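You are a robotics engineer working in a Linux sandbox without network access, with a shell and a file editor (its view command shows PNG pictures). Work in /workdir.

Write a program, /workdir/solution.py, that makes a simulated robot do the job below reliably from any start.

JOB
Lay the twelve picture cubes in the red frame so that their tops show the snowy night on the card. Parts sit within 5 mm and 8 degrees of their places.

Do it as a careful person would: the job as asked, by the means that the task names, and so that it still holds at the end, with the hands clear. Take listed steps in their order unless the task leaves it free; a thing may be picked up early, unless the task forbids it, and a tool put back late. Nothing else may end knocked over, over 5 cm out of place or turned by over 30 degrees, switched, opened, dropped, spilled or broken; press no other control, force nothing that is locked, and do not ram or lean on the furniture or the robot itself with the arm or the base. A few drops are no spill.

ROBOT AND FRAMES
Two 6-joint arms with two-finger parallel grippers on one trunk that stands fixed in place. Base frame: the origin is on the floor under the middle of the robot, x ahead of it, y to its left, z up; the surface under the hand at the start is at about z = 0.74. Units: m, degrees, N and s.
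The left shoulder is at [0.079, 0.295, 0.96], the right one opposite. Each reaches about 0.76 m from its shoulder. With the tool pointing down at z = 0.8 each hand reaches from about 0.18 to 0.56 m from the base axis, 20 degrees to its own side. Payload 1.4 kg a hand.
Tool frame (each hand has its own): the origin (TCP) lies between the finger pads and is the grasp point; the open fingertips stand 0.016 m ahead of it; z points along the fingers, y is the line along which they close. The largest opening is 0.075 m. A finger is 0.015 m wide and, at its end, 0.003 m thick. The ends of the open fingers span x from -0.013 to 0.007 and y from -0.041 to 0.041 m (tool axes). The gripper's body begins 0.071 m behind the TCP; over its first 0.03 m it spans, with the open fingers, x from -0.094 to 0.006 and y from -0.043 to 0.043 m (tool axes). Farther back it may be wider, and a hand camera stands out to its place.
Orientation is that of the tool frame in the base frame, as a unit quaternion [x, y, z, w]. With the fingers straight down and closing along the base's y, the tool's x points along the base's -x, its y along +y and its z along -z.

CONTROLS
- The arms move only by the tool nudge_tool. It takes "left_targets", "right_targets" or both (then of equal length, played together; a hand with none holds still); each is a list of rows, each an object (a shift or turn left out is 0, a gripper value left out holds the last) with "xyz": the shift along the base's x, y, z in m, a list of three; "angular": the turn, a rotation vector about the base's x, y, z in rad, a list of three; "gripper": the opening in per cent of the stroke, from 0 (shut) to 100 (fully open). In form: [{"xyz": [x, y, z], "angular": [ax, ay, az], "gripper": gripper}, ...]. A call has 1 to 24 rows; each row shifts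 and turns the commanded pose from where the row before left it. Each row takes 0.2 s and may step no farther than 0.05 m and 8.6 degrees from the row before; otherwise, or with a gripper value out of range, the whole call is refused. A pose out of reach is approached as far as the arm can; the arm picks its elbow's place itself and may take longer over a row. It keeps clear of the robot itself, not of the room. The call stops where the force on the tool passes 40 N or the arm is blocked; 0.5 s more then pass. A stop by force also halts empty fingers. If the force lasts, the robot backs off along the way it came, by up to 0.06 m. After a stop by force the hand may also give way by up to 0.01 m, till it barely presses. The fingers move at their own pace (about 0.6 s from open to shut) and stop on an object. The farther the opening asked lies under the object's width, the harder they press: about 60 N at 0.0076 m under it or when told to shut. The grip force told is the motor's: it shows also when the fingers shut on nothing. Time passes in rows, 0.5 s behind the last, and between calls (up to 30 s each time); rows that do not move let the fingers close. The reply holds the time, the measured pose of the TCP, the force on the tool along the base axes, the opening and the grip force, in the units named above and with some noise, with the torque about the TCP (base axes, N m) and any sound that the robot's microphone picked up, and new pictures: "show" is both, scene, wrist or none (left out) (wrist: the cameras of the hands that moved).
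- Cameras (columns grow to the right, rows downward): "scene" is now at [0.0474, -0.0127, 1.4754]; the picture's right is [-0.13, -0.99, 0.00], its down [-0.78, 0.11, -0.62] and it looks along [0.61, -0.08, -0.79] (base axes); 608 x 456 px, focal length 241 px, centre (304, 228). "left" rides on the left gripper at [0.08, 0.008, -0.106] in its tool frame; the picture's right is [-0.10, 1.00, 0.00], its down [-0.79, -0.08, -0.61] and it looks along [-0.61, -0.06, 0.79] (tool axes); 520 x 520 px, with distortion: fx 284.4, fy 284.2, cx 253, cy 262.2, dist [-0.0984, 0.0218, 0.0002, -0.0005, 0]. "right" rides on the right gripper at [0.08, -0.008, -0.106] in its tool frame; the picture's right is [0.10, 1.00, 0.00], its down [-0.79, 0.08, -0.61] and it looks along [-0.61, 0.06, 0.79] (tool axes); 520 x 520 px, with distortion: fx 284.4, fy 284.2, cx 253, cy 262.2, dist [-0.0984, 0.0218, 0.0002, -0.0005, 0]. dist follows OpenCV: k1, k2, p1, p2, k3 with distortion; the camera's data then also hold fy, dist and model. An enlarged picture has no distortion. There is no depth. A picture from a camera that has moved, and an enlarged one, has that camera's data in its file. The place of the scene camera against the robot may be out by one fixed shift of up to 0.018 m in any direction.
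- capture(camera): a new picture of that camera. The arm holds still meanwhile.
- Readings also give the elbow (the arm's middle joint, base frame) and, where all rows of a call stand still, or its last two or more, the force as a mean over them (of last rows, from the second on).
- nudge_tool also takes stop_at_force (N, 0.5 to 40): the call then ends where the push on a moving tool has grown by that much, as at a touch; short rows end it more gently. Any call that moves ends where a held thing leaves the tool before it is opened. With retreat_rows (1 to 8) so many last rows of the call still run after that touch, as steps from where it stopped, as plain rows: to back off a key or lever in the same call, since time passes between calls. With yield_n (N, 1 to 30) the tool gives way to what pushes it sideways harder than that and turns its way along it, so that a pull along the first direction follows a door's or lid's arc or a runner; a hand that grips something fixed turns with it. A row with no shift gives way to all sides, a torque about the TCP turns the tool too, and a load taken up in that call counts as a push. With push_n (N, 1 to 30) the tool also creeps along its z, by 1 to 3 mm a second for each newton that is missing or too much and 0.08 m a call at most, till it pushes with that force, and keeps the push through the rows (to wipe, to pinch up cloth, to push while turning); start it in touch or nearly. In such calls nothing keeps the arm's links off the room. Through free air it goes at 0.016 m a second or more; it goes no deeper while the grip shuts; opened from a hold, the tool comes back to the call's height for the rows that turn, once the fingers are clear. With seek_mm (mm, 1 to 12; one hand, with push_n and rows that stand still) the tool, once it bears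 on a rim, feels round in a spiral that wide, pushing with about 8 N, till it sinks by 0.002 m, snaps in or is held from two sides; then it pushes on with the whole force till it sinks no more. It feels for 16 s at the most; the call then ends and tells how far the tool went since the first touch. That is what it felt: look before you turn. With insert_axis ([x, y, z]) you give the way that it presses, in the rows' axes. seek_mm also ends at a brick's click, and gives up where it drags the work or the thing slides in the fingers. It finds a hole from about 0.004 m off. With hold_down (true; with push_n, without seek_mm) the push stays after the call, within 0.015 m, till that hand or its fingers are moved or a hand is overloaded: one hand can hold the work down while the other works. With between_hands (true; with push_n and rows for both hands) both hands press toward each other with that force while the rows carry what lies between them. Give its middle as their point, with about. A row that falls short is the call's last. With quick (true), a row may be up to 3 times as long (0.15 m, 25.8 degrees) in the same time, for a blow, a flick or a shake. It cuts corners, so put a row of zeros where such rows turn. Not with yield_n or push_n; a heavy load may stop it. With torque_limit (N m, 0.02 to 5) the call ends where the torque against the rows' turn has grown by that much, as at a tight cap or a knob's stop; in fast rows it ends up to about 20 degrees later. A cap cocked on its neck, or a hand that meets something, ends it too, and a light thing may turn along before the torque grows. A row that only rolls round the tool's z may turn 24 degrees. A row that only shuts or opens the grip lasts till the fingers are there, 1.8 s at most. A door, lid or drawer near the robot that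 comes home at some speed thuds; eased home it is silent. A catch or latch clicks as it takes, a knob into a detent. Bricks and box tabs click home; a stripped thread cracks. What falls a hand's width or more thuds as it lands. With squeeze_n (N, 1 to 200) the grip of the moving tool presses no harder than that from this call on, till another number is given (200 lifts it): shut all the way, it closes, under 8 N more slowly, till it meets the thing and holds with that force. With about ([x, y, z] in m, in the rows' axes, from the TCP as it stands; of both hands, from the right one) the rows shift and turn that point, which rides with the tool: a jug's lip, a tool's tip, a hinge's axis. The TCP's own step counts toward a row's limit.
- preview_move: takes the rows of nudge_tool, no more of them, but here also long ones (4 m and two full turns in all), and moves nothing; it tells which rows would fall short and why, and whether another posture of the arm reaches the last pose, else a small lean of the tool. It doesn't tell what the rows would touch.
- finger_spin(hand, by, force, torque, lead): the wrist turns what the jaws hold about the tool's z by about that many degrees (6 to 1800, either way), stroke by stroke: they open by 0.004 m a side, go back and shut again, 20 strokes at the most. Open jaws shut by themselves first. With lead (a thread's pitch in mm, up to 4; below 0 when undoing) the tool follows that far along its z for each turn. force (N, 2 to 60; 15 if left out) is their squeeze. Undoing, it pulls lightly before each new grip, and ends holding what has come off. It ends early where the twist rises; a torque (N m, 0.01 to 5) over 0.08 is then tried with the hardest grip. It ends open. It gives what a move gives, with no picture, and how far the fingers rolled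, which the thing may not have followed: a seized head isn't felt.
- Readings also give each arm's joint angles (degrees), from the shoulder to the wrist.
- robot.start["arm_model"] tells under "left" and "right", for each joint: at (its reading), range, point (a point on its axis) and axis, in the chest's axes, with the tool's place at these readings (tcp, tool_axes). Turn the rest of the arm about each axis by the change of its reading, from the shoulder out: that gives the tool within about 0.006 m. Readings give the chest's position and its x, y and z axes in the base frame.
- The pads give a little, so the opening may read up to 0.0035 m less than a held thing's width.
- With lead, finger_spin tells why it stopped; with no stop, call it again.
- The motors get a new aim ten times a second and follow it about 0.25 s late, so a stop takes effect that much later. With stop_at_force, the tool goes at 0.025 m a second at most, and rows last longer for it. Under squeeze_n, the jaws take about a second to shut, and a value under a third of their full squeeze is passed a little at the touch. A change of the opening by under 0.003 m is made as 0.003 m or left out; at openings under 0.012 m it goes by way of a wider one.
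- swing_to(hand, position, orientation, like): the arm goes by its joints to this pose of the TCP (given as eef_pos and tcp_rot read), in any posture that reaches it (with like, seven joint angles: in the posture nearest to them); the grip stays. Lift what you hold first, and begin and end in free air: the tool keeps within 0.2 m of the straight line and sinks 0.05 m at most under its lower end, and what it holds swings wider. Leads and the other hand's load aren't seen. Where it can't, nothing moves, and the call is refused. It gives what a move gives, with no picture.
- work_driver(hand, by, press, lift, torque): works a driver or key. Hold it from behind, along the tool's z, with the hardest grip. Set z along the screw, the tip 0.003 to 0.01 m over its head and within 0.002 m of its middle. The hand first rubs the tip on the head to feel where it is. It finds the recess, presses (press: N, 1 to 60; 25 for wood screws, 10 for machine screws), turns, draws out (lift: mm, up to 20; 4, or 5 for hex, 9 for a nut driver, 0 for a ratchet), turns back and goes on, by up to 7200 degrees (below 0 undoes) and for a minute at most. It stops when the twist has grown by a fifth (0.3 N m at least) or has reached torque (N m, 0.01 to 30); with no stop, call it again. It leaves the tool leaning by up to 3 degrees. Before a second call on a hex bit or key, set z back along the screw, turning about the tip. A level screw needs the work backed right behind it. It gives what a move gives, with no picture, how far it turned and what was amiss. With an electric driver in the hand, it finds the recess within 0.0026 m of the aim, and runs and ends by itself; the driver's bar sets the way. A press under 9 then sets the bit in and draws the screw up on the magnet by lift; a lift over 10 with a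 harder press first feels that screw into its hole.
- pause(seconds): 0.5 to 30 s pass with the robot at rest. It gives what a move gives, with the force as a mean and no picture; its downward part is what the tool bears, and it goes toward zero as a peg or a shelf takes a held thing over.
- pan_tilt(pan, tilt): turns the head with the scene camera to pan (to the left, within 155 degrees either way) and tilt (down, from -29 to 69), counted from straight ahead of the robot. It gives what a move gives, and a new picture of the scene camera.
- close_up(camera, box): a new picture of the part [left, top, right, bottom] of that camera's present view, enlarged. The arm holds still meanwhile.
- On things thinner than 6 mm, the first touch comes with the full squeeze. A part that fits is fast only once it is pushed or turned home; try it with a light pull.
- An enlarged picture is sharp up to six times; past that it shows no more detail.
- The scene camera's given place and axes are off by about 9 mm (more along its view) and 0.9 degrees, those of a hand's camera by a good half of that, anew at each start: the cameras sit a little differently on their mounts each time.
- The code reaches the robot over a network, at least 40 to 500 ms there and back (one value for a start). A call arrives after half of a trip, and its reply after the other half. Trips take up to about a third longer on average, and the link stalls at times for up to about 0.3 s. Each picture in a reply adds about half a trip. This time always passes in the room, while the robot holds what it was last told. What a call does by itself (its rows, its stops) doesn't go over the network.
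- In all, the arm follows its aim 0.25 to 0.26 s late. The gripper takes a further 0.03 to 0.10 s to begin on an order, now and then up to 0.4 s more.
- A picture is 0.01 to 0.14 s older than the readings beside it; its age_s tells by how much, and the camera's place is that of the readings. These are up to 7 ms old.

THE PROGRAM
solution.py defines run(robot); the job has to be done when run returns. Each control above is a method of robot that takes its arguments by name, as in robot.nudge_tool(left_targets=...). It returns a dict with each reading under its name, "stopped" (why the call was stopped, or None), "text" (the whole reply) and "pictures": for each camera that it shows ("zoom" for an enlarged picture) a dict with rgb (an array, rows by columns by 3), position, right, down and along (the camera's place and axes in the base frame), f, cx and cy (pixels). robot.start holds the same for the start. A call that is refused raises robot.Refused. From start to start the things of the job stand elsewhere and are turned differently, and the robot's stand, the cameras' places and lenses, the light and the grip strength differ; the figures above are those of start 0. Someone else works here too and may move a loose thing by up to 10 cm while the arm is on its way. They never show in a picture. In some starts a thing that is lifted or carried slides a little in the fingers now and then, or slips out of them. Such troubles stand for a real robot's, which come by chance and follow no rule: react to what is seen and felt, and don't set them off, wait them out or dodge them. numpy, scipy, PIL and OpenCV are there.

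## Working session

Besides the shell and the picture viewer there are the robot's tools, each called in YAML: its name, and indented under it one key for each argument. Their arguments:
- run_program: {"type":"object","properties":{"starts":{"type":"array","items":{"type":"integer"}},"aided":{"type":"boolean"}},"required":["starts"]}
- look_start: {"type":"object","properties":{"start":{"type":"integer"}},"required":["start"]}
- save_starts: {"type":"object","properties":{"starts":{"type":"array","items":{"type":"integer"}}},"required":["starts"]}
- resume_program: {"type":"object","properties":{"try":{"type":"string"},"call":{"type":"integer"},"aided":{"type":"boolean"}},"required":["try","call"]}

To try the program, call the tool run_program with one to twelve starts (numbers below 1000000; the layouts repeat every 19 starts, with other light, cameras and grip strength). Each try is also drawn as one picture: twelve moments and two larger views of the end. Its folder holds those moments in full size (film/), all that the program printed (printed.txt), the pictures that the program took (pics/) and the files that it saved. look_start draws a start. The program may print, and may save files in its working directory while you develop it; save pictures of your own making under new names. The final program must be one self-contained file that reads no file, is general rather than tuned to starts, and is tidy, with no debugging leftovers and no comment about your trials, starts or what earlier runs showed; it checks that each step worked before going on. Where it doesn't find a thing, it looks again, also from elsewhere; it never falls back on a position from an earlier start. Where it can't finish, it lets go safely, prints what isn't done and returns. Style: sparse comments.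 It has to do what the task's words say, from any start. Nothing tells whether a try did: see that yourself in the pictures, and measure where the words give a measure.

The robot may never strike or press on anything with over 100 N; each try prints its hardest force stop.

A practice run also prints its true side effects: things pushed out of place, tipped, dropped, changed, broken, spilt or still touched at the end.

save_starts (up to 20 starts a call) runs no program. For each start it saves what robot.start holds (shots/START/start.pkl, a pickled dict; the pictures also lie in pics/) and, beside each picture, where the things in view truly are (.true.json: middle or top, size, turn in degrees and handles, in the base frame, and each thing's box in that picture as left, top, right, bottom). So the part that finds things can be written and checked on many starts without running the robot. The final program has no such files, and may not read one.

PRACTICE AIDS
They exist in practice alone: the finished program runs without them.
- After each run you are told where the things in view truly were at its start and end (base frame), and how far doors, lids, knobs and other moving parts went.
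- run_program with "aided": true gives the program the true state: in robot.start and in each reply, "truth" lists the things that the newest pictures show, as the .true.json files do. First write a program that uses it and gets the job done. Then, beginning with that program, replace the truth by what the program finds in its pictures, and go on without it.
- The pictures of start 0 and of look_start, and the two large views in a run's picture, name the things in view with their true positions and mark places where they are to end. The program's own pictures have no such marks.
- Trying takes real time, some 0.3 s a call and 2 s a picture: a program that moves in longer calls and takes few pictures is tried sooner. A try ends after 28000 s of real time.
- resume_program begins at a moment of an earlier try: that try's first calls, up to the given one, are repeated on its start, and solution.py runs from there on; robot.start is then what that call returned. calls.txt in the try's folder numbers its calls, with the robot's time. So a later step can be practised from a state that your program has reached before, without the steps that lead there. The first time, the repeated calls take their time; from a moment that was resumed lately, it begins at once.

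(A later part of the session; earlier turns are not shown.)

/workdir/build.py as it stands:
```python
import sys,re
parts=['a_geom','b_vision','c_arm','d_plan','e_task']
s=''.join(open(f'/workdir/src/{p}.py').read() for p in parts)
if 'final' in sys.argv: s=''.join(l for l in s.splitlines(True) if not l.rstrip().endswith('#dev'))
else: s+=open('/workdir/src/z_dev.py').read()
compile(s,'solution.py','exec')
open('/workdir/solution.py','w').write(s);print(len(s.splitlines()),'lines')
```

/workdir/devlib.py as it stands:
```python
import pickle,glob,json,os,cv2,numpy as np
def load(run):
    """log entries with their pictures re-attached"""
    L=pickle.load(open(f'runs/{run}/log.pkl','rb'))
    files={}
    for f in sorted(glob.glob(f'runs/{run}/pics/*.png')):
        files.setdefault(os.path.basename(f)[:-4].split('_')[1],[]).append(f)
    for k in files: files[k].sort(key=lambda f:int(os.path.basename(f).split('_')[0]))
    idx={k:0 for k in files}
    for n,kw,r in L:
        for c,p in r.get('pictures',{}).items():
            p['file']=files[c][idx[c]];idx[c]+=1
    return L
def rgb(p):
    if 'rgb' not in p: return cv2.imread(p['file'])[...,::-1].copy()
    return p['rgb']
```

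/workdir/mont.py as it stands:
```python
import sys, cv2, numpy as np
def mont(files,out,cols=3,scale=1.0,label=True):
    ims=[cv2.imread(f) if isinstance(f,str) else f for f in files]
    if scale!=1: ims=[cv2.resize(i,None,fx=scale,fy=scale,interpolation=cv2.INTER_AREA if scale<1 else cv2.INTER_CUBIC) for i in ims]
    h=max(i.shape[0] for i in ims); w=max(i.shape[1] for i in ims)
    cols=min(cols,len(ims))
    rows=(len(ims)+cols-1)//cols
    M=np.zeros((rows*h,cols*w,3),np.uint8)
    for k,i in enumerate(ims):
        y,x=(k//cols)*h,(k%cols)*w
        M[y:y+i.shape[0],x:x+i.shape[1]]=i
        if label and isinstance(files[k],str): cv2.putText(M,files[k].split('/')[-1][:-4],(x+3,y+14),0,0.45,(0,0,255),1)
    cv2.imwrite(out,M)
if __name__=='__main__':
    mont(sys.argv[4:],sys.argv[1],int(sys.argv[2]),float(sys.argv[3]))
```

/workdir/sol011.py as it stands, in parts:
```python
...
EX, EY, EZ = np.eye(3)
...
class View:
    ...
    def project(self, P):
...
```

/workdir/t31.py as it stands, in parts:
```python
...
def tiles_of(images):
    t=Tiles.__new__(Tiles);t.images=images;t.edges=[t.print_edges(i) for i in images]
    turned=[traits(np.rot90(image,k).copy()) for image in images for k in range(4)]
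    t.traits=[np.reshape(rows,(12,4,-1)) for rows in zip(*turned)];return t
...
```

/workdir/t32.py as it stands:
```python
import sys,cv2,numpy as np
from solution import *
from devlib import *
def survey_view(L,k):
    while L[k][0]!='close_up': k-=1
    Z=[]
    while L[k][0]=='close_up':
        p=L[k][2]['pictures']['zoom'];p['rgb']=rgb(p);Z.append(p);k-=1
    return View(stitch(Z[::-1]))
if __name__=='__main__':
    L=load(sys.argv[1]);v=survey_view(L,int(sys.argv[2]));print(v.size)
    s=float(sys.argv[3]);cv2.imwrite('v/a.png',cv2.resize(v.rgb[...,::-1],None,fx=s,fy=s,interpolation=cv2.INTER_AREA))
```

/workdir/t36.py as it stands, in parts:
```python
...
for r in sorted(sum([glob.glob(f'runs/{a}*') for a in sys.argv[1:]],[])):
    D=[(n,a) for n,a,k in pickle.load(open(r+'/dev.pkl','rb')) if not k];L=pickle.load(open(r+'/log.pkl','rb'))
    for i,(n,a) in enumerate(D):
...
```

run_program:
  starts: [0,1,2,5,10,13,14,15,16,17,18,28]
  aided: true

```text
start 0: the program ran to its end; ended at 261 s after 141 calls; force stops 0; side effects: none; picture: runs/012_start0/film.png
truly, at the start (base frame, m): red cube frame middle [0.394, -0.054, 0.752], turned -89.0 degrees; picture cube middle [0.526, -0.029, 0.76], turned 120.0 degrees; picture cube middle [0.455, -0.434, 0.76], turned -73.0 degrees; picture cube middle [0.416, 0.149, 0.76], turned -86.0 degrees; picture cube middle [0.503, 0.337, 0.76], turned -42.0 degrees; picture cube middle [0.593, -0.194, 0.76], turned -134.0 degrees; picture cube middle [0.386, 0.24, 0.76], turned 44.0 degrees; picture cube middle [0.607, -0.512, 0.76], turned 158.0 degrees; picture cube middle [0.505, -0.285, 0.76], turned -71.0 degrees; picture cube middle [0.519, 0.173, 0.76], turned -72.0 degrees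; picture cube middle [0.712, 0.18, 0.76], turned 144.0 degrees; picture cube middle [0.425, -0.213, 0.76], turned 63.0 degrees; picture cube middle [0.554, -0.106, 0.76], turned -86.0 degrees
truly, at the end (base frame, m): red cube frame middle [0.394, -0.054, 0.752], turned -89.0 degrees; picture cube middle [0.526, -0.029, 0.76], turned 120.0 degrees; picture cube middle [0.455, -0.434, 0.76], turned -73.0 degrees; picture cube middle [0.416, 0.149, 0.76], turned -86.0 degrees; picture cube middle [0.409, -0.106, 0.769], turned 110.0 degrees; picture cube middle [0.356, -0.01, 0.769], turned -179.0 degrees; picture cube middle [0.411, -0.003, 0.769], turned 50.0 degrees; picture cube middle [0.607, -0.512, 0.76], turned 158.0 degrees; picture cube middle [0.505, -0.285, 0.76], turned -71.0 degrees; picture cube middle [0.519, 0.173, 0.76], turned -72.0 degrees; picture cube middle [0.712, 0.18, 0.76], turned 144.0 degrees; picture cube middle [0.425, -0.213, 0.76], turned 63.0 degrees; picture cube middle [0.272, -0.129, 0.76], turned -88.0 degrees
troubles: [] cpu 8

start 1: the program ran to its end; ended at 304 s after 136 calls; force stops 0; side effects: none; picture: runs/012_start1/film.png
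truly, at the start (base frame, m): red cube frame middle [0.422, -0.089, 0.752], turned -4.0 degrees; picture cube middle [0.415, 0.038, 0.76], turned -115.0 degrees; picture cube middle [0.415, -0.372, 0.76], turned -99.0 degrees; picture cube middle [0.67, -0.072, 0.76], turned 122.0 degrees; picture cube middle [0.377, 0.313, 0.76], turned -6.0 degrees; picture cube middle [0.34, -0.31, 0.76], turned 5.0 degrees; picture cube middle [0.489, 0.059, 0.76], turned 161.0 degrees; picture cube middle [0.548, -0.273, 0.76], turned 4.0 degrees; picture cube middle [0.535, -0.384, 0.76], turned -93.0 degrees; picture cube middle [0.641, 0.118, 0.76], turned -96.0 degrees; picture cube middle [0.515, 0.229, 0.76], turned 149.0 degrees; picture cube middle [0.423, -0.23, 0.76], turned -143.0 degrees; picture cube middle [0.585, -0.183, 0.76], turned -12.0 degrees
truly, at the end (base frame, m): red cube frame middle [0.422, -0.089, 0.752], turned -4.0 degrees; picture cube middle [0.415, 0.038, 0.76], turned -115.0 degrees; picture cube middle [0.415, -0.372, 0.76], turned -99.0 degrees; picture cube middle [0.67, -0.072, 0.76], turned 122.0 degrees; picture cube middle [0.377, 0.313, 0.76], turned -6.0 degrees; picture cube middle [0.444, -0.087, 0.769], turned -87.0 degrees; picture cube middle [0.489, 0.059, 0.76], turned 161.0 degrees; picture cube middle [0.376, -0.062, 0.769], turned 61.0 degrees; picture cube middle [0.535, -0.384, 0.76], turned -93.0 degrees; picture cube middle [0.641, 0.118, 0.76], turned -96.0 degrees; picture cube middle [0.515, 0.229, 0.76], turned 149.0 degrees; picture cube middle [0.576, -0.001, 0.76], turned -54.0 degrees; picture cube middle [0.473, -0.129, 0.769], turned -3.0 degrees
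troubles: [] cpu 8

start 2: the program ran to its end; ended at 285 s after 146 calls; force stops 0; side effects: none; picture: runs/012_start2/film.png
truly, at the start (base frame, m): red cube frame middle [0.473, -0.14, 0.752], turned -90.0 degrees; picture cube middle [0.418, 0.019, 0.76], turned 96.0 degrees; picture cube middle [0.3, -0.365, 0.76], turned -122.0 degrees; picture cube middle [0.595, -0.071, 0.76], turned -38.0 degrees; picture cube middle [0.455, 0.214, 0.76], turned -139.0 degrees; picture cube middle [0.501, -0.449, 0.76], turned 169.0 degrees; picture cube middle [0.541, 0.084, 0.76], turned 2.0 degrees; picture cube middle [0.577, -0.441, 0.76], turned -100.0 degrees; picture cube middle [0.428, -0.298, 0.76], turned -125.0 degrees; picture cube middle [0.458, 0.143, 0.76], turned -124.0 degrees; picture cube middle [0.488, 0.02, 0.76], turned 176.0 degrees; picture cube middle [0.312, -0.219, 0.76], turned 76.0 degrees; picture cube middle [0.426, -0.526, 0.76], turned 80.0 degrees
truly, at the end (base frame, m): red cube frame middle [0.473, -0.14, 0.752], turned -90.0 degrees; picture cube middle [0.417, 0.028, 0.76], turned 99.0 degrees; picture cube middle [0.3, -0.365, 0.76], turned -122.0 degrees; picture cube middle [0.47, -0.178, 0.769], turned -14.0 degrees; picture cube middle [0.514, -0.202, 0.769], turned -90.0 degrees; picture cube middle [0.418, -0.019, 0.76], turned 105.0 degrees; picture cube middle [0.541, 0.084, 0.76], turned 2.0 degrees; picture cube middle [0.577, -0.441, 0.76], turned -100.0 degrees; picture cube middle [0.428, -0.298, 0.76], turned -125.0 degrees; picture cube middle [0.458, 0.143, 0.76], turned -124.0 degrees; picture cube middle [0.488, 0.02, 0.76], turned 176.0 degrees; picture cube middle [0.288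, -0.157, 0.76], turned 79.0 degrees; picture cube middle [0.413, -0.218, 0.784], turned -101.0 degrees
troubles: [(146, 'a cube is not where it was')] cpu 10

start 5: the program ran to its end; ended at 415 s after 200 calls; force stops 0; side effects: none; picture: runs/012_start5/film.png
truly, at the start (base frame, m): red cube frame middle [0.352, 0.107, 0.752], turned -87.0 degrees; picture cube middle [0.463, 0.428, 0.76], turned 87.0 degrees; picture cube middle [0.357, -0.351, 0.76], turned -116.0 degrees; picture cube middle [0.43, 0.337, 0.76], turned -8.0 degrees; picture cube middle [0.564, 0.074, 0.76], turned -159.0 degrees; picture cube middle [0.556, -0.154, 0.76], turned 38.0 degrees; picture cube middle [0.522, 0.235, 0.76], turned -126.0 degrees; picture cube middle [0.476, -0.392, 0.76], turned -171.0 degrees; picture cube middle [0.426, -0.122, 0.76], turned -65.0 degrees; picture cube middle [0.505, 0.157, 0.76], turned -84.0 degrees; picture cube middle [0.476, -0.224, 0.76], turned 165.0 degrees; picture cube middle [0.64, -0.292, 0.76], turned -2.0 degrees
truly, at the end (base frame, m): red cube frame middle [0.352, 0.107, 0.752], turned -87.0 degrees; picture cube middle [0.39, 0.171, 0.769], turned -87.0 degrees; picture cube middle [0.357, -0.351, 0.76], turned -116.0 degrees; picture cube middle [0.365, 0.079, 0.769], turned 72.0 degrees; picture cube middle [0.564, 0.074, 0.76], turned -159.0 degrees; picture cube middle [0.344, 0.168, 0.769], turned -89.0 degrees; picture cube middle [0.307, 0.343, 0.76], turned -129.0 degrees; picture cube middle [0.357, 0.127, 0.769], turned 5.0 degrees; picture cube middle [0.426, -0.122, 0.76], turned -65.0 degrees; picture cube middle [0.505, 0.157, 0.76], turned -84.0 degrees; picture cube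 middle [0.572, 0.429, 0.76], turned 18.0 degrees; picture cube middle [0.319, 0.09, 0.769], turned -80.0 degrees; picture cube middle [0.64, -0.292, 0.76], turned -2.0 degrees
troubles: [(94, 'a cube is not where it was')] cpu 14

start 10: the program ran to its end; ended at 692 s after 260 calls; force stops 0; side effects: none; picture: runs/012_start10/film.png
truly, at the start (base frame, m): red cube frame middle [0.494, -0.129, 0.752], turned -102.0 degrees; picture cube middle [0.319, -0.148, 0.76], turned -94.0 degrees; picture cube middle [0.335, -0.405, 0.76], turned -98.0 degrees; picture cube middle [0.658, 0.295, 0.76], turned -57.0 degrees; picture cube middle [0.262, -0.083, 0.76], turned 13.0 degrees; picture cube middle [0.35, -0.27, 0.76], turned -121.0 degrees; picture cube middle [0.374, 0.356, 0.76], turned 139.0 degrees; picture cube middle [0.538, -0.308, 0.76], turned -4.0 degrees; picture cube middle [0.454, -0.372, 0.76], turned -72.0 degrees; picture cube middle [0.485, 0.167, 0.76], turned -101.0 degrees; picture cube middle [0.371, 0.25, 0.76], turned -157.0 degrees; picture cube middle [0.589, -0.414, 0.76], turned 82.0 degrees; picture cube middle [0.331, -0.491, 0.76], turned -63.0 degrees
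truly, at the end (base frame, m): red cube frame middle [0.494, -0.129, 0.752], turned -102.0 degrees; picture cube middle [0.547, -0.08, 0.769], turned -103.0 degrees; picture cube middle [0.537, -0.119, 0.769], turned -103.0 degrees; picture cube middle [0.53, -0.158, 0.769], turned -103.0 degrees; picture cube middle [0.522, -0.198, 0.769], turned -102.0 degrees; picture cube middle [0.485, -0.078, 0.769], turned -87.0 degrees; picture cube middle [0.374, 0.356, 0.76], turned 139.0 degrees; picture cube middle [0.453, -0.129, 0.769], turned -52.0 degrees; picture cube middle [0.483, -0.189, 0.769], turned -102.0 degrees; picture cube middle [0.485, 0.167, 0.76], turned -101.0 degrees; picture cube middle [0.542, 0.026, 0.76], turned 40.0 degrees; picture cube middle [0.589, -0.414, 0.76], turned 82.0 degrees; picture cube middle [0.443, -0.181, 0.769], turned -102.0 degrees
troubles: [(120, 'a cube is not where it was')] cpu 29

start 13: the program ran to its end; ended at 629 s after 277 calls; force stops 0; side effects: none; picture: runs/012_start13/film.png
truly, at the start (base frame, m): red cube frame middle [0.473, -0.09, 0.752], turned -90.0 degrees; picture cube middle [0.326, -0.174, 0.76], turned -18.0 degrees; picture cube middle [0.317, -0.356, 0.76], turned -88.0 degrees; picture cube middle [0.207, 0.135, 0.76], turned 38.0 degrees; picture cube middle [0.589, -0.068, 0.76], turned 166.0 degrees; picture cube middle [0.479, -0.457, 0.76], turned -161.0 degrees; picture cube middle [0.606, 0.155, 0.76], turned -43.0 degrees; picture cube middle [0.483, -0.239, 0.76], turned -165.0 degrees; picture cube middle [0.338, -0.285, 0.76], turned -120.0 degrees; picture cube middle [0.36, 0.136, 0.76], turned -130.0 degrees; picture cube middle [0.323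, -0.067, 0.76], turned 73.0 degrees; picture cube middle [0.408, -0.418, 0.76], turned 141.0 degrees; picture cube middle [0.596, -0.176, 0.76], turned -87.0 degrees
truly, at the end (base frame, m): red cube frame middle [0.473, -0.09, 0.752], turned -90.0 degrees; picture cube middle [0.505, -0.059, 0.769], turned -81.0 degrees; picture cube middle [0.317, -0.356, 0.76], turned -88.0 degrees; picture cube middle [0.515, -0.112, 0.769], turned -90.0 degrees; picture cube middle [0.515, -0.152, 0.769], turned -90.0 degrees; picture cube middle [0.456, -0.053, 0.769], turned 46.0 degrees; picture cube middle [0.453, -0.086, 0.809], turned -87.0 degrees; picture cube middle [0.475, -0.111, 0.769], turned -90.0 degrees; picture cube middle [0.475, -0.152, 0.769], turned -90.0 degrees; picture cube middle [0.36, 0.136, 0.76], turned -130.0 degrees; picture cube middle [0.437, -0.139, 0.809], turned -94.0 degrees; picture cube middle [0.434, -0.109, 0.769], turned -90.0 degrees; picture cube middle [0.434, -0.152, 0.769], turned -90.0 degrees
troubles: [] cpu 21

start 14: the program ran to its end; ended at 245 s after 160 calls; force stops 0; side effects: none; picture: runs/012_start14/film.png
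truly, at the start (base frame, m): red cube frame middle [0.507, -0.097, 0.752], turned 168.0 degrees; picture cube middle [0.574, 0.058, 0.76], turned -60.0 degrees; picture cube middle [0.323, -0.385, 0.76], turned -66.0 degrees; picture cube middle [0.638, 0.259, 0.76], turned -8.0 degrees; picture cube middle [0.351, 0.185, 0.76], turned 79.0 degrees; picture cube middle [0.593, -0.361, 0.76], turned -81.0 degrees; picture cube middle [0.474, -0.279, 0.76], turned -83.0 degrees; picture cube middle [0.36, -0.261, 0.76], turned -111.0 degrees; picture cube middle [0.465, -0.368, 0.76], turned -69.0 degrees; picture cube middle [0.356, 0.068, 0.76], turned -112.0 degrees; picture cube middle [0.498, 0.163, 0.76], turned -37.0 degrees; picture cube middle [0.313, -0.007, 0.76], turned 171.0 degrees; picture cube middle [0.499, 0.065, 0.76], turned -171.0 degrees
truly, at the end (base frame, m): red cube frame middle [0.507, -0.097, 0.752], turned 168.0 degrees; picture cube middle [0.574, 0.058, 0.76], turned -60.0 degrees; picture cube middle [0.323, -0.385, 0.76], turned -66.0 degrees; picture cube middle [0.638, 0.259, 0.76], turned -8.0 degrees; picture cube middle [0.351, 0.185, 0.76], turned 79.0 degrees; picture cube middle [0.593, -0.361, 0.76], turned -81.0 degrees; picture cube middle [0.537, -0.125, 0.769], turned 150.0 degrees; picture cube middle [0.469, -0.075, 0.769], turned 166.0 degrees; picture cube middle [0.465, -0.368, 0.76], turned -69.0 degrees; picture cube middle [0.356, 0.068, 0.76], turned -112.0 degrees; picture cube middle [0.498, 0.164, 0.76], turned -39.0 degrees; picture cube middle [0.524, -0.063, 0.776], turned -176.0 degrees; picture cube middle [0.597, 0.192, 0.76], turned 93.0 degrees
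troubles: [(49, 'a cube is not where it was')] cpu 10

start 15: the program ran to its end; ended at 617 s after 268 calls; force stops 0; side effects: none; picture: runs/012_start15/film.png
truly, at the start (base frame, m): red cube frame middle [0.34, 0.015, 0.752], turned -39.0 degrees; picture cube middle [0.455, -0.198, 0.76], turned 22.0 degrees; picture cube middle [0.5, -0.273, 0.76], turned -105.0 degrees; picture cube middle [0.503, 0.302, 0.76], turned -72.0 degrees; picture cube middle [0.506, 0.057, 0.76], turned -108.0 degrees; picture cube middle [0.55, -0.13, 0.76], turned -34.0 degrees; picture cube middle [0.509, 0.21, 0.76], turned 159.0 degrees; picture cube middle [0.612, -0.294, 0.76], turned 156.0 degrees; picture cube middle [0.348, -0.286, 0.76], turned -112.0 degrees; picture cube middle [0.377, 0.215, 0.76], turned -119.0 degrees; picture cube middle [0.583, -0.035, 0.76], turned -15.0 degrees; picture cube middle [0.332, -0.196, 0.76], turned 10.0 degrees; picture cube middle [0.595, -0.402, 0.76], turned 155.0 degrees
truly, at the end (base frame, m): red cube frame middle [0.34, 0.015, 0.752], turned -39.0 degrees; picture cube middle [0.185, 0.162, 0.76], turned -151.0 degrees; picture cube middle [0.5, -0.273, 0.76], turned -105.0 degrees; picture cube middle [0.383, 0.033, 0.769], turned -39.0 degrees; picture cube middle [0.414, 0.008, 0.769], turned -39.0 degrees; picture cube middle [0.433, -0.057, 0.76], turned 141.0 degrees; picture cube middle [0.325, 0.072, 0.769], turned -57.0 degrees; picture cube middle [0.358, 0.003, 0.769], turned -39.0 degrees; picture cube middle [0.389, -0.023, 0.769], turned -39.0 degrees; picture cube middle [0.377, 0.215, 0.76], turned -119.0 degrees; picture cube middle [0.583, -0.035, 0.76], turned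 -15.0 degrees; picture cube middle [0.332, -0.029, 0.769], turned -40.0 degrees; picture cube middle [0.363, -0.054, 0.769], turned -40.0 degrees; picture card middle [0.759, 0.007, 0.855], turned -80.0 degrees
troubles: [(69, 'the held thing left the tool; the '), (87, 'a cube is not where it was'), (268, 'the held thing left the tool; the ')] cpu 25

start 16: the program ran to its end; ended at 466 s after 218 calls; force stops 0; side effects: none; picture: runs/012_start16/film.png
truly, at the start (base frame, m): red cube frame middle [0.323, 0.086, 0.752], turned -179.0 degrees; picture cube middle [0.503, 0.348, 0.76], turned -120.0 degrees; picture cube middle [0.377, -0.317, 0.76], turned -69.0 degrees; picture cube middle [0.352, 0.299, 0.76], turned 30.0 degrees; picture cube middle [0.506, 0.082, 0.76], turned 14.0 degrees; picture cube middle [0.496, -0.008, 0.76], turned 117.0 degrees; picture cube middle [0.487, -0.165, 0.76], turned 70.0 degrees; picture cube middle [0.52, -0.327, 0.76], turned -128.0 degrees; picture cube middle [0.362, -0.237, 0.76], turned -100.0 degrees; picture cube middle [0.512, 0.226, 0.76], turned -76.0 degrees; picture cube middle [0.247, 0.349, 0.76], turned -33.0 degrees; picture cube middle [0.388, -0.079, 0.76], turned -46.0 degrees; picture cube middle [0.553, -0.416, 0.76], turned 146.0 degrees; picture card middle [0.697, -0.072, 0.855], turned -84.0 degrees
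truly, at the end (base frame, m): red cube frame middle [0.323, 0.087, 0.752], turned -179.0 degrees; picture cube middle [0.386, 0.049, 0.769], turned -179.0 degrees; picture cube middle [0.377, -0.317, 0.76], turned -69.0 degrees; picture cube middle [0.265, 0.059, 0.769], turned -180.0 degrees; picture cube middle [0.506, 0.082, 0.76], turned 14.0 degrees; picture cube middle [0.385, 0.089, 0.769], turned -179.0 degrees; picture cube middle [0.349, 0.114, 0.809], turned -178.0 degrees; picture cube middle [0.337, 0.062, 0.769], turned 28.0 degrees; picture cube middle [0.362, -0.237, 0.76], turned -100.0 degrees; picture cube middle [0.384, 0.129, 0.769], turned -179.0 degrees; picture cube middle [0.343, 0.128, 0.769], turned -180.0 degrees; picture cube middle [0.272, 0.102, 0.769], turned 81.0 degrees; picture cube middle [0.553, -0.416, 0.76], turned 146.0 degrees
troubles: [] cpu 12

start 17: the program ran to its end; ended at 292 s after 163 calls; force stops 0; side effects: none; picture: runs/012_start17/film.png
truly, at the start (base frame, m): red cube frame middle [0.542, -0.118, 0.752], turned 94.0 degrees; picture cube middle [0.469, 0.1, 0.76], turned 120.0 degrees; picture cube middle [0.421, -0.407, 0.76], turned -76.0 degrees; picture cube middle [0.546, 0.076, 0.76], turned -150.0 degrees; picture cube middle [0.639, 0.157, 0.76], turned 111.0 degrees; picture cube middle [0.408, -0.145, 0.76], turned 86.0 degrees; picture cube middle [0.399, -0.062, 0.76], turned 95.0 degrees; picture cube middle [0.652, -0.443, 0.76], turned 80.0 degrees; picture cube middle [0.5, -0.29, 0.76], turned -58.0 degrees; picture cube middle [0.502, 0.198, 0.76], turned -63.0 degrees; picture cube middle [0.636, 0.338, 0.76], turned -86.0 degrees; picture cube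 middle [0.752, -0.28, 0.76], turned -122.0 degrees; picture cube middle [0.288, -0.18, 0.76], turned -40.0 degrees
truly, at the end (base frame, m): red cube frame middle [0.542, -0.118, 0.752], turned 94.0 degrees; picture cube middle [0.558, -0.314, 0.76], turned -107.0 degrees; picture cube middle [0.421, -0.407, 0.76], turned -76.0 degrees; picture cube middle [0.546, 0.076, 0.76], turned -150.0 degrees; picture cube middle [0.639, 0.157, 0.76], turned 111.0 degrees; picture cube middle [0.516, -0.127, 0.769], turned 177.0 degrees; picture cube middle [0.582, -0.123, 0.769], turned 99.0 degrees; picture cube middle [0.547, -0.058, 0.769], turned 92.0 degrees; picture cube middle [0.5, -0.29, 0.76], turned -58.0 degrees; picture cube middle [0.586, -0.177, 0.769], turned 94.0 degrees; picture cube middle [0.636, 0.338, 0.76], turned -86.0 degrees; picture cube middle [0.752, -0.28, 0.76], turned -122.0 degrees; picture cube middle [0.288, -0.18, 0.76], turned -40.0 degrees
troubles: [] cpu 11

start 18: the program ran to its end; ended at 490 s after 200 calls; force stops 0; side effects: none; picture: runs/012_start18/film.png
truly, at the start (base frame, m): red cube frame middle [0.491, -0.11, 0.752], turned -87.0 degrees; picture cube middle [0.322, -0.133, 0.76], turned 123.0 degrees; picture cube middle [0.451, -0.471, 0.76], turned -133.0 degrees; picture cube middle [0.571, 0.356, 0.76], turned -43.0 degrees; picture cube middle [0.521, 0.105, 0.76], turned -101.0 degrees; picture cube middle [0.332, -0.457, 0.76], turned -87.0 degrees; picture cube middle [0.502, 0.224, 0.76], turned -69.0 degrees; picture cube middle [0.586, -0.402, 0.76], turned -13.0 degrees; picture cube middle [0.442, -0.367, 0.76], turned -78.0 degrees; picture cube middle [0.44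, 0.091, 0.76], turned -123.0 degrees; picture cube middle [0.229, 0.117, 0.76], turned 160.0 degrees; picture cube middle [0.649, -0.21, 0.76], turned -71.0 degrees; picture cube middle [0.383, -0.267, 0.76], turned 12.0 degrees
truly, at the end (base frame, m): red cube frame middle [0.491, -0.11, 0.752], turned -87.0 degrees; picture cube middle [0.522, -0.074, 0.769], turned -82.0 degrees; picture cube middle [0.451, -0.471, 0.76], turned -133.0 degrees; picture cube middle [0.533, -0.129, 0.769], turned -87.0 degrees; picture cube middle [0.535, -0.169, 0.769], turned -87.0 degrees; picture cube middle [0.481, -0.075, 0.769], turned -82.0 degrees; picture cube middle [0.502, 0.224, 0.76], turned -69.0 degrees; picture cube middle [0.225, -0.104, 0.76], turned -104.0 degrees; picture cube middle [0.442, -0.367, 0.76], turned -78.0 degrees; picture cube middle [0.44, 0.091, 0.76], turned -123.0 degrees; picture cube middle [0.229, 0.117, 0.76], turned 160.0 degrees; picture cube middle [0.649, -0.21, 0.76], turned -71.0 degrees; picture cube middle [0.484, -0.165, 0.769], turned -85.0 degrees
troubles: [] cpu 14

start 28: the program ran to its end; ended at 524 s after 215 calls; force stops 0; side effects: none; picture: runs/012_start28/film.png
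truly, at the start (base frame, m): red cube frame middle [0.405, -0.026, 0.752], turned 172.0 degrees; picture cube middle [0.64, -0.043, 0.76], turned -32.0 degrees; picture cube middle [0.555, -0.356, 0.76], turned -117.0 degrees; picture cube middle [0.616, 0.354, 0.76], turned 157.0 degrees; picture cube middle [0.511, 0.383, 0.76], turned 31.0 degrees; picture cube middle [0.309, -0.154, 0.76], turned 169.0 degrees; picture cube middle [0.354, 0.402, 0.76], turned -13.0 degrees; picture cube middle [0.57, -0.231, 0.76], turned -119.0 degrees; picture cube middle [0.481, -0.213, 0.76], turned -58.0 degrees; picture cube middle [0.492, 0.165, 0.76], turned -115.0 degrees; picture cube middle [0.272, 0.187, 0.76], turned 169.0 degrees; picture cube middle [0.611, 0.128, 0.76], turned 175.0 degrees; picture cube middle [0.619, 0.054, 0.76], turned 49.0 degrees
truly, at the end (base frame, m): red cube frame middle [0.405, -0.026, 0.752], turned 172.0 degrees; picture cube middle [0.64, -0.043, 0.76], turned -32.0 degrees; picture cube middle [0.555, -0.356, 0.76], turned -117.0 degrees; picture cube middle [0.356, -0.069, 0.78], turned 157.0 degrees; picture cube middle [0.232, -0.036, 0.76], turned -113.0 degrees; picture cube middle [0.466, -0.034, 0.769], turned 172.0 degrees; picture cube middle [0.427, -0.028, 0.769], turned 172.0 degrees; picture cube middle [0.378, -0.03, 0.769], turned 155.0 degrees; picture cube middle [0.481, -0.213, 0.76], turned -58.0 degrees; picture cube middle [0.472, 0.006, 0.769], turned 172.0 degrees; picture cube middle [0.431, 0.012, 0.769], turned 172.0 degrees; picture cube middle [0.341, 0.093, 0.76], turned 55.0 degrees; picture cube middle [0.619, 0.054, 0.76], turned 49.0 degrees
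troubles: [] cpu 13
```

```bash
cd /workdir && python3 build.py && cat > t38.py <<'E'
from t31 import *
from t32 import survey_view
from devlib import load
def cases():
    for r in sorted(glob.glob('runs/012*')):
        L=load(r[5:]);D=pickle.load(open(r+'/dev.pkl','rb'));tiles=None
        for n,a,k in D:
            if a[0]=='DROPPED':
                fix,F,card,colour,images,cubes=k['state'];v=survey_view(L,n);v.T=fix@v.T;truth={}
                j=n
                while L[j][0]=='close_up':
                    for t in L[j][2].get('truth',[]): truth[(t['name'],*t['middle'])]=t
                    j-=1
                tiles=tiles or tiles_of(images)
                yield dict(name=f'{r[14:]}@{n}',view=v,F=F,card=card,colour=colour,tiles=tiles,cubes=cubes,tile=a[1],truth=list(truth.values()))
if __name__=='__main__':
    last={}
    for c in cases(): last[c['name'].split('@')[0]]=c
    print(c['truth'][1]);ims=[]
    for c in last.values():
        u=c['view'].project(c['F'][:3,3]+0.03*EZ).astype(int);im=c['view'].rgb.clip(0,255).astype(np.uint8)[...,::-1]
        im=np.pad(im,((200,200),(200,200),(0,0)))[u[1]+10:u[1]+390,u[0]+10:u[0]+390].copy();cv2.putText(im,c['name'],(3,16),0,0.6,(0,0,255),1);ims.append(im)
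    mont(ims,'v/a.png',4)
E
python3 t38.py
```

```text
1742 linesTraceback (most recent call last):
  File "/workdir/t38.py", line 18, in <module>
    for c in cases(): last[c['name'].split('@')[0]]=c
             ~~~~~^^
  File "/workdir/t38.py", line 12, in cases
    for t in L[j][2].get('truth',[]): truth[(t['name'],*t['middle'])]=t
                                                        ~^^^^^^^^^^
KeyError: 'middle'
```

View /workdir/v/a.png

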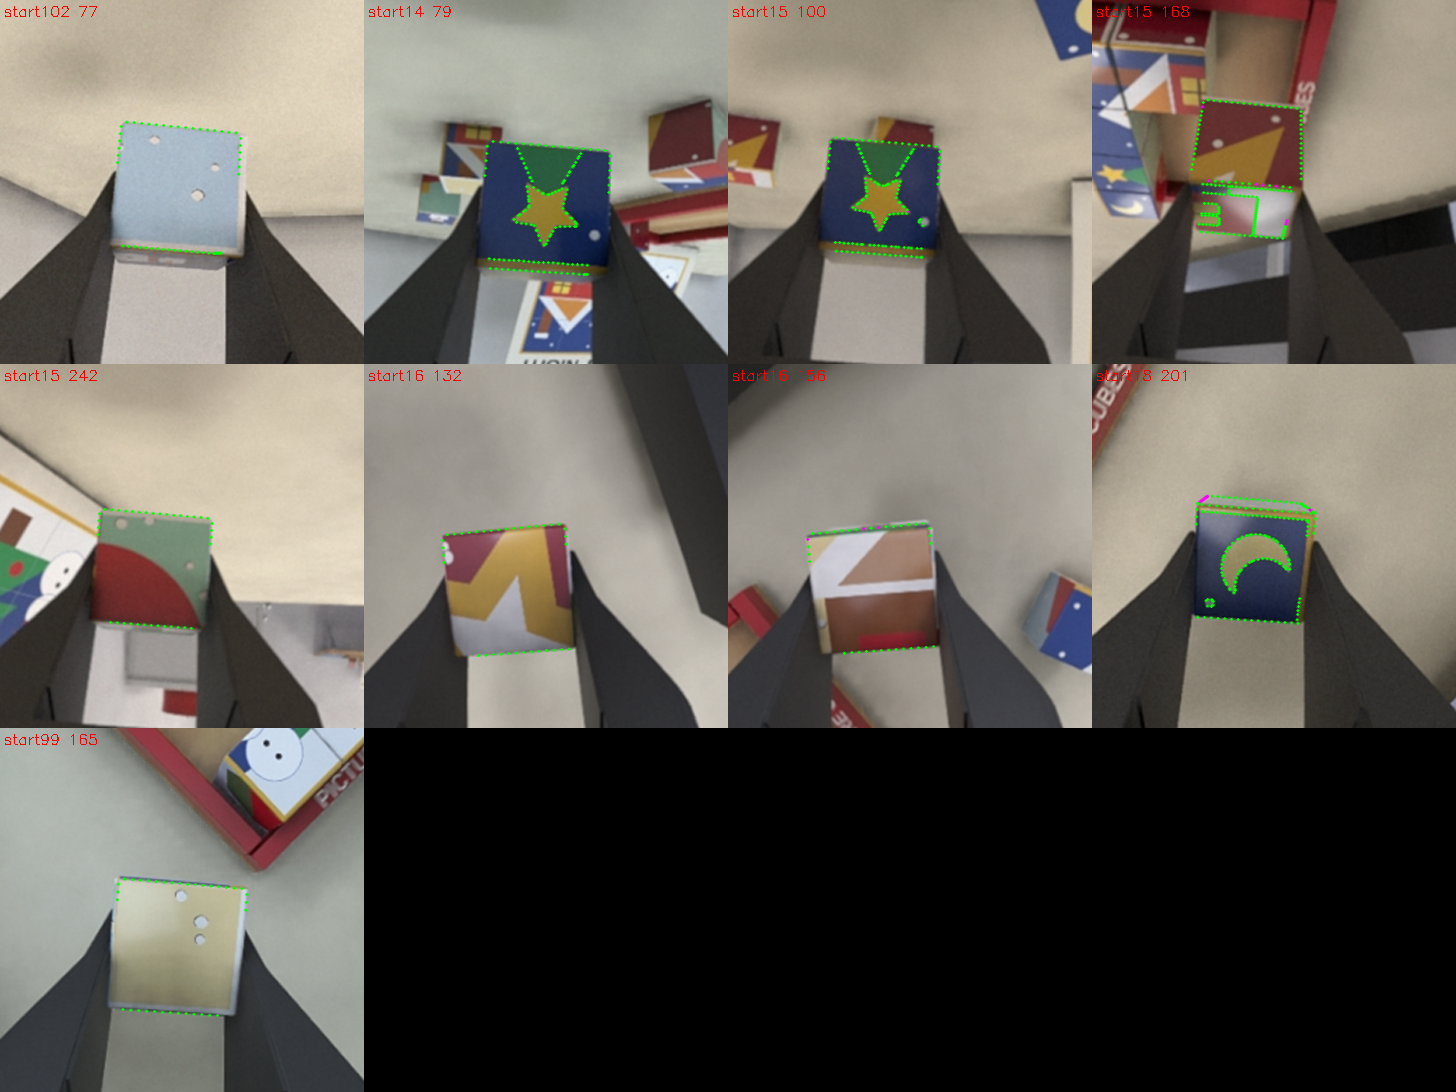

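```bash
cd /workdir && python3 -c "
from devlib import *
L=load('012_start0');print(L[-1][2]['truth'][:2])" | cut -c1-700
```

```text
[{'name': 'red cube frame', 'centre': [0.394, -0.054, 0.752], 'size': [0.187, 0.147, 0.024], 'yaw': -89.0, 'tilt': 0, 'foot_top_z': [0.74, 0.764]}, {'name': 'picture cube', 'centre': [0.526, -0.029, 0.76], 'size': [0.04, 0.04, 0.04], 'yaw': 120.0, 'tilt': 0, 'foot_top_z': [0.74, 0.78]}]
```

```bash
cd /workdir && sed -i "s/\*t\['middle'\]/*t['centre']/" t38.py && python3 t38.py
```

```text
{'name': 'picture cube', 'centre': [0.39, 0.171, 0.769], 'size': [0.04, 0.04, 0.04], 'yaw': -87.0, 'tilt': 0, 'foot_top_z': [0.749, 0.789]}
```

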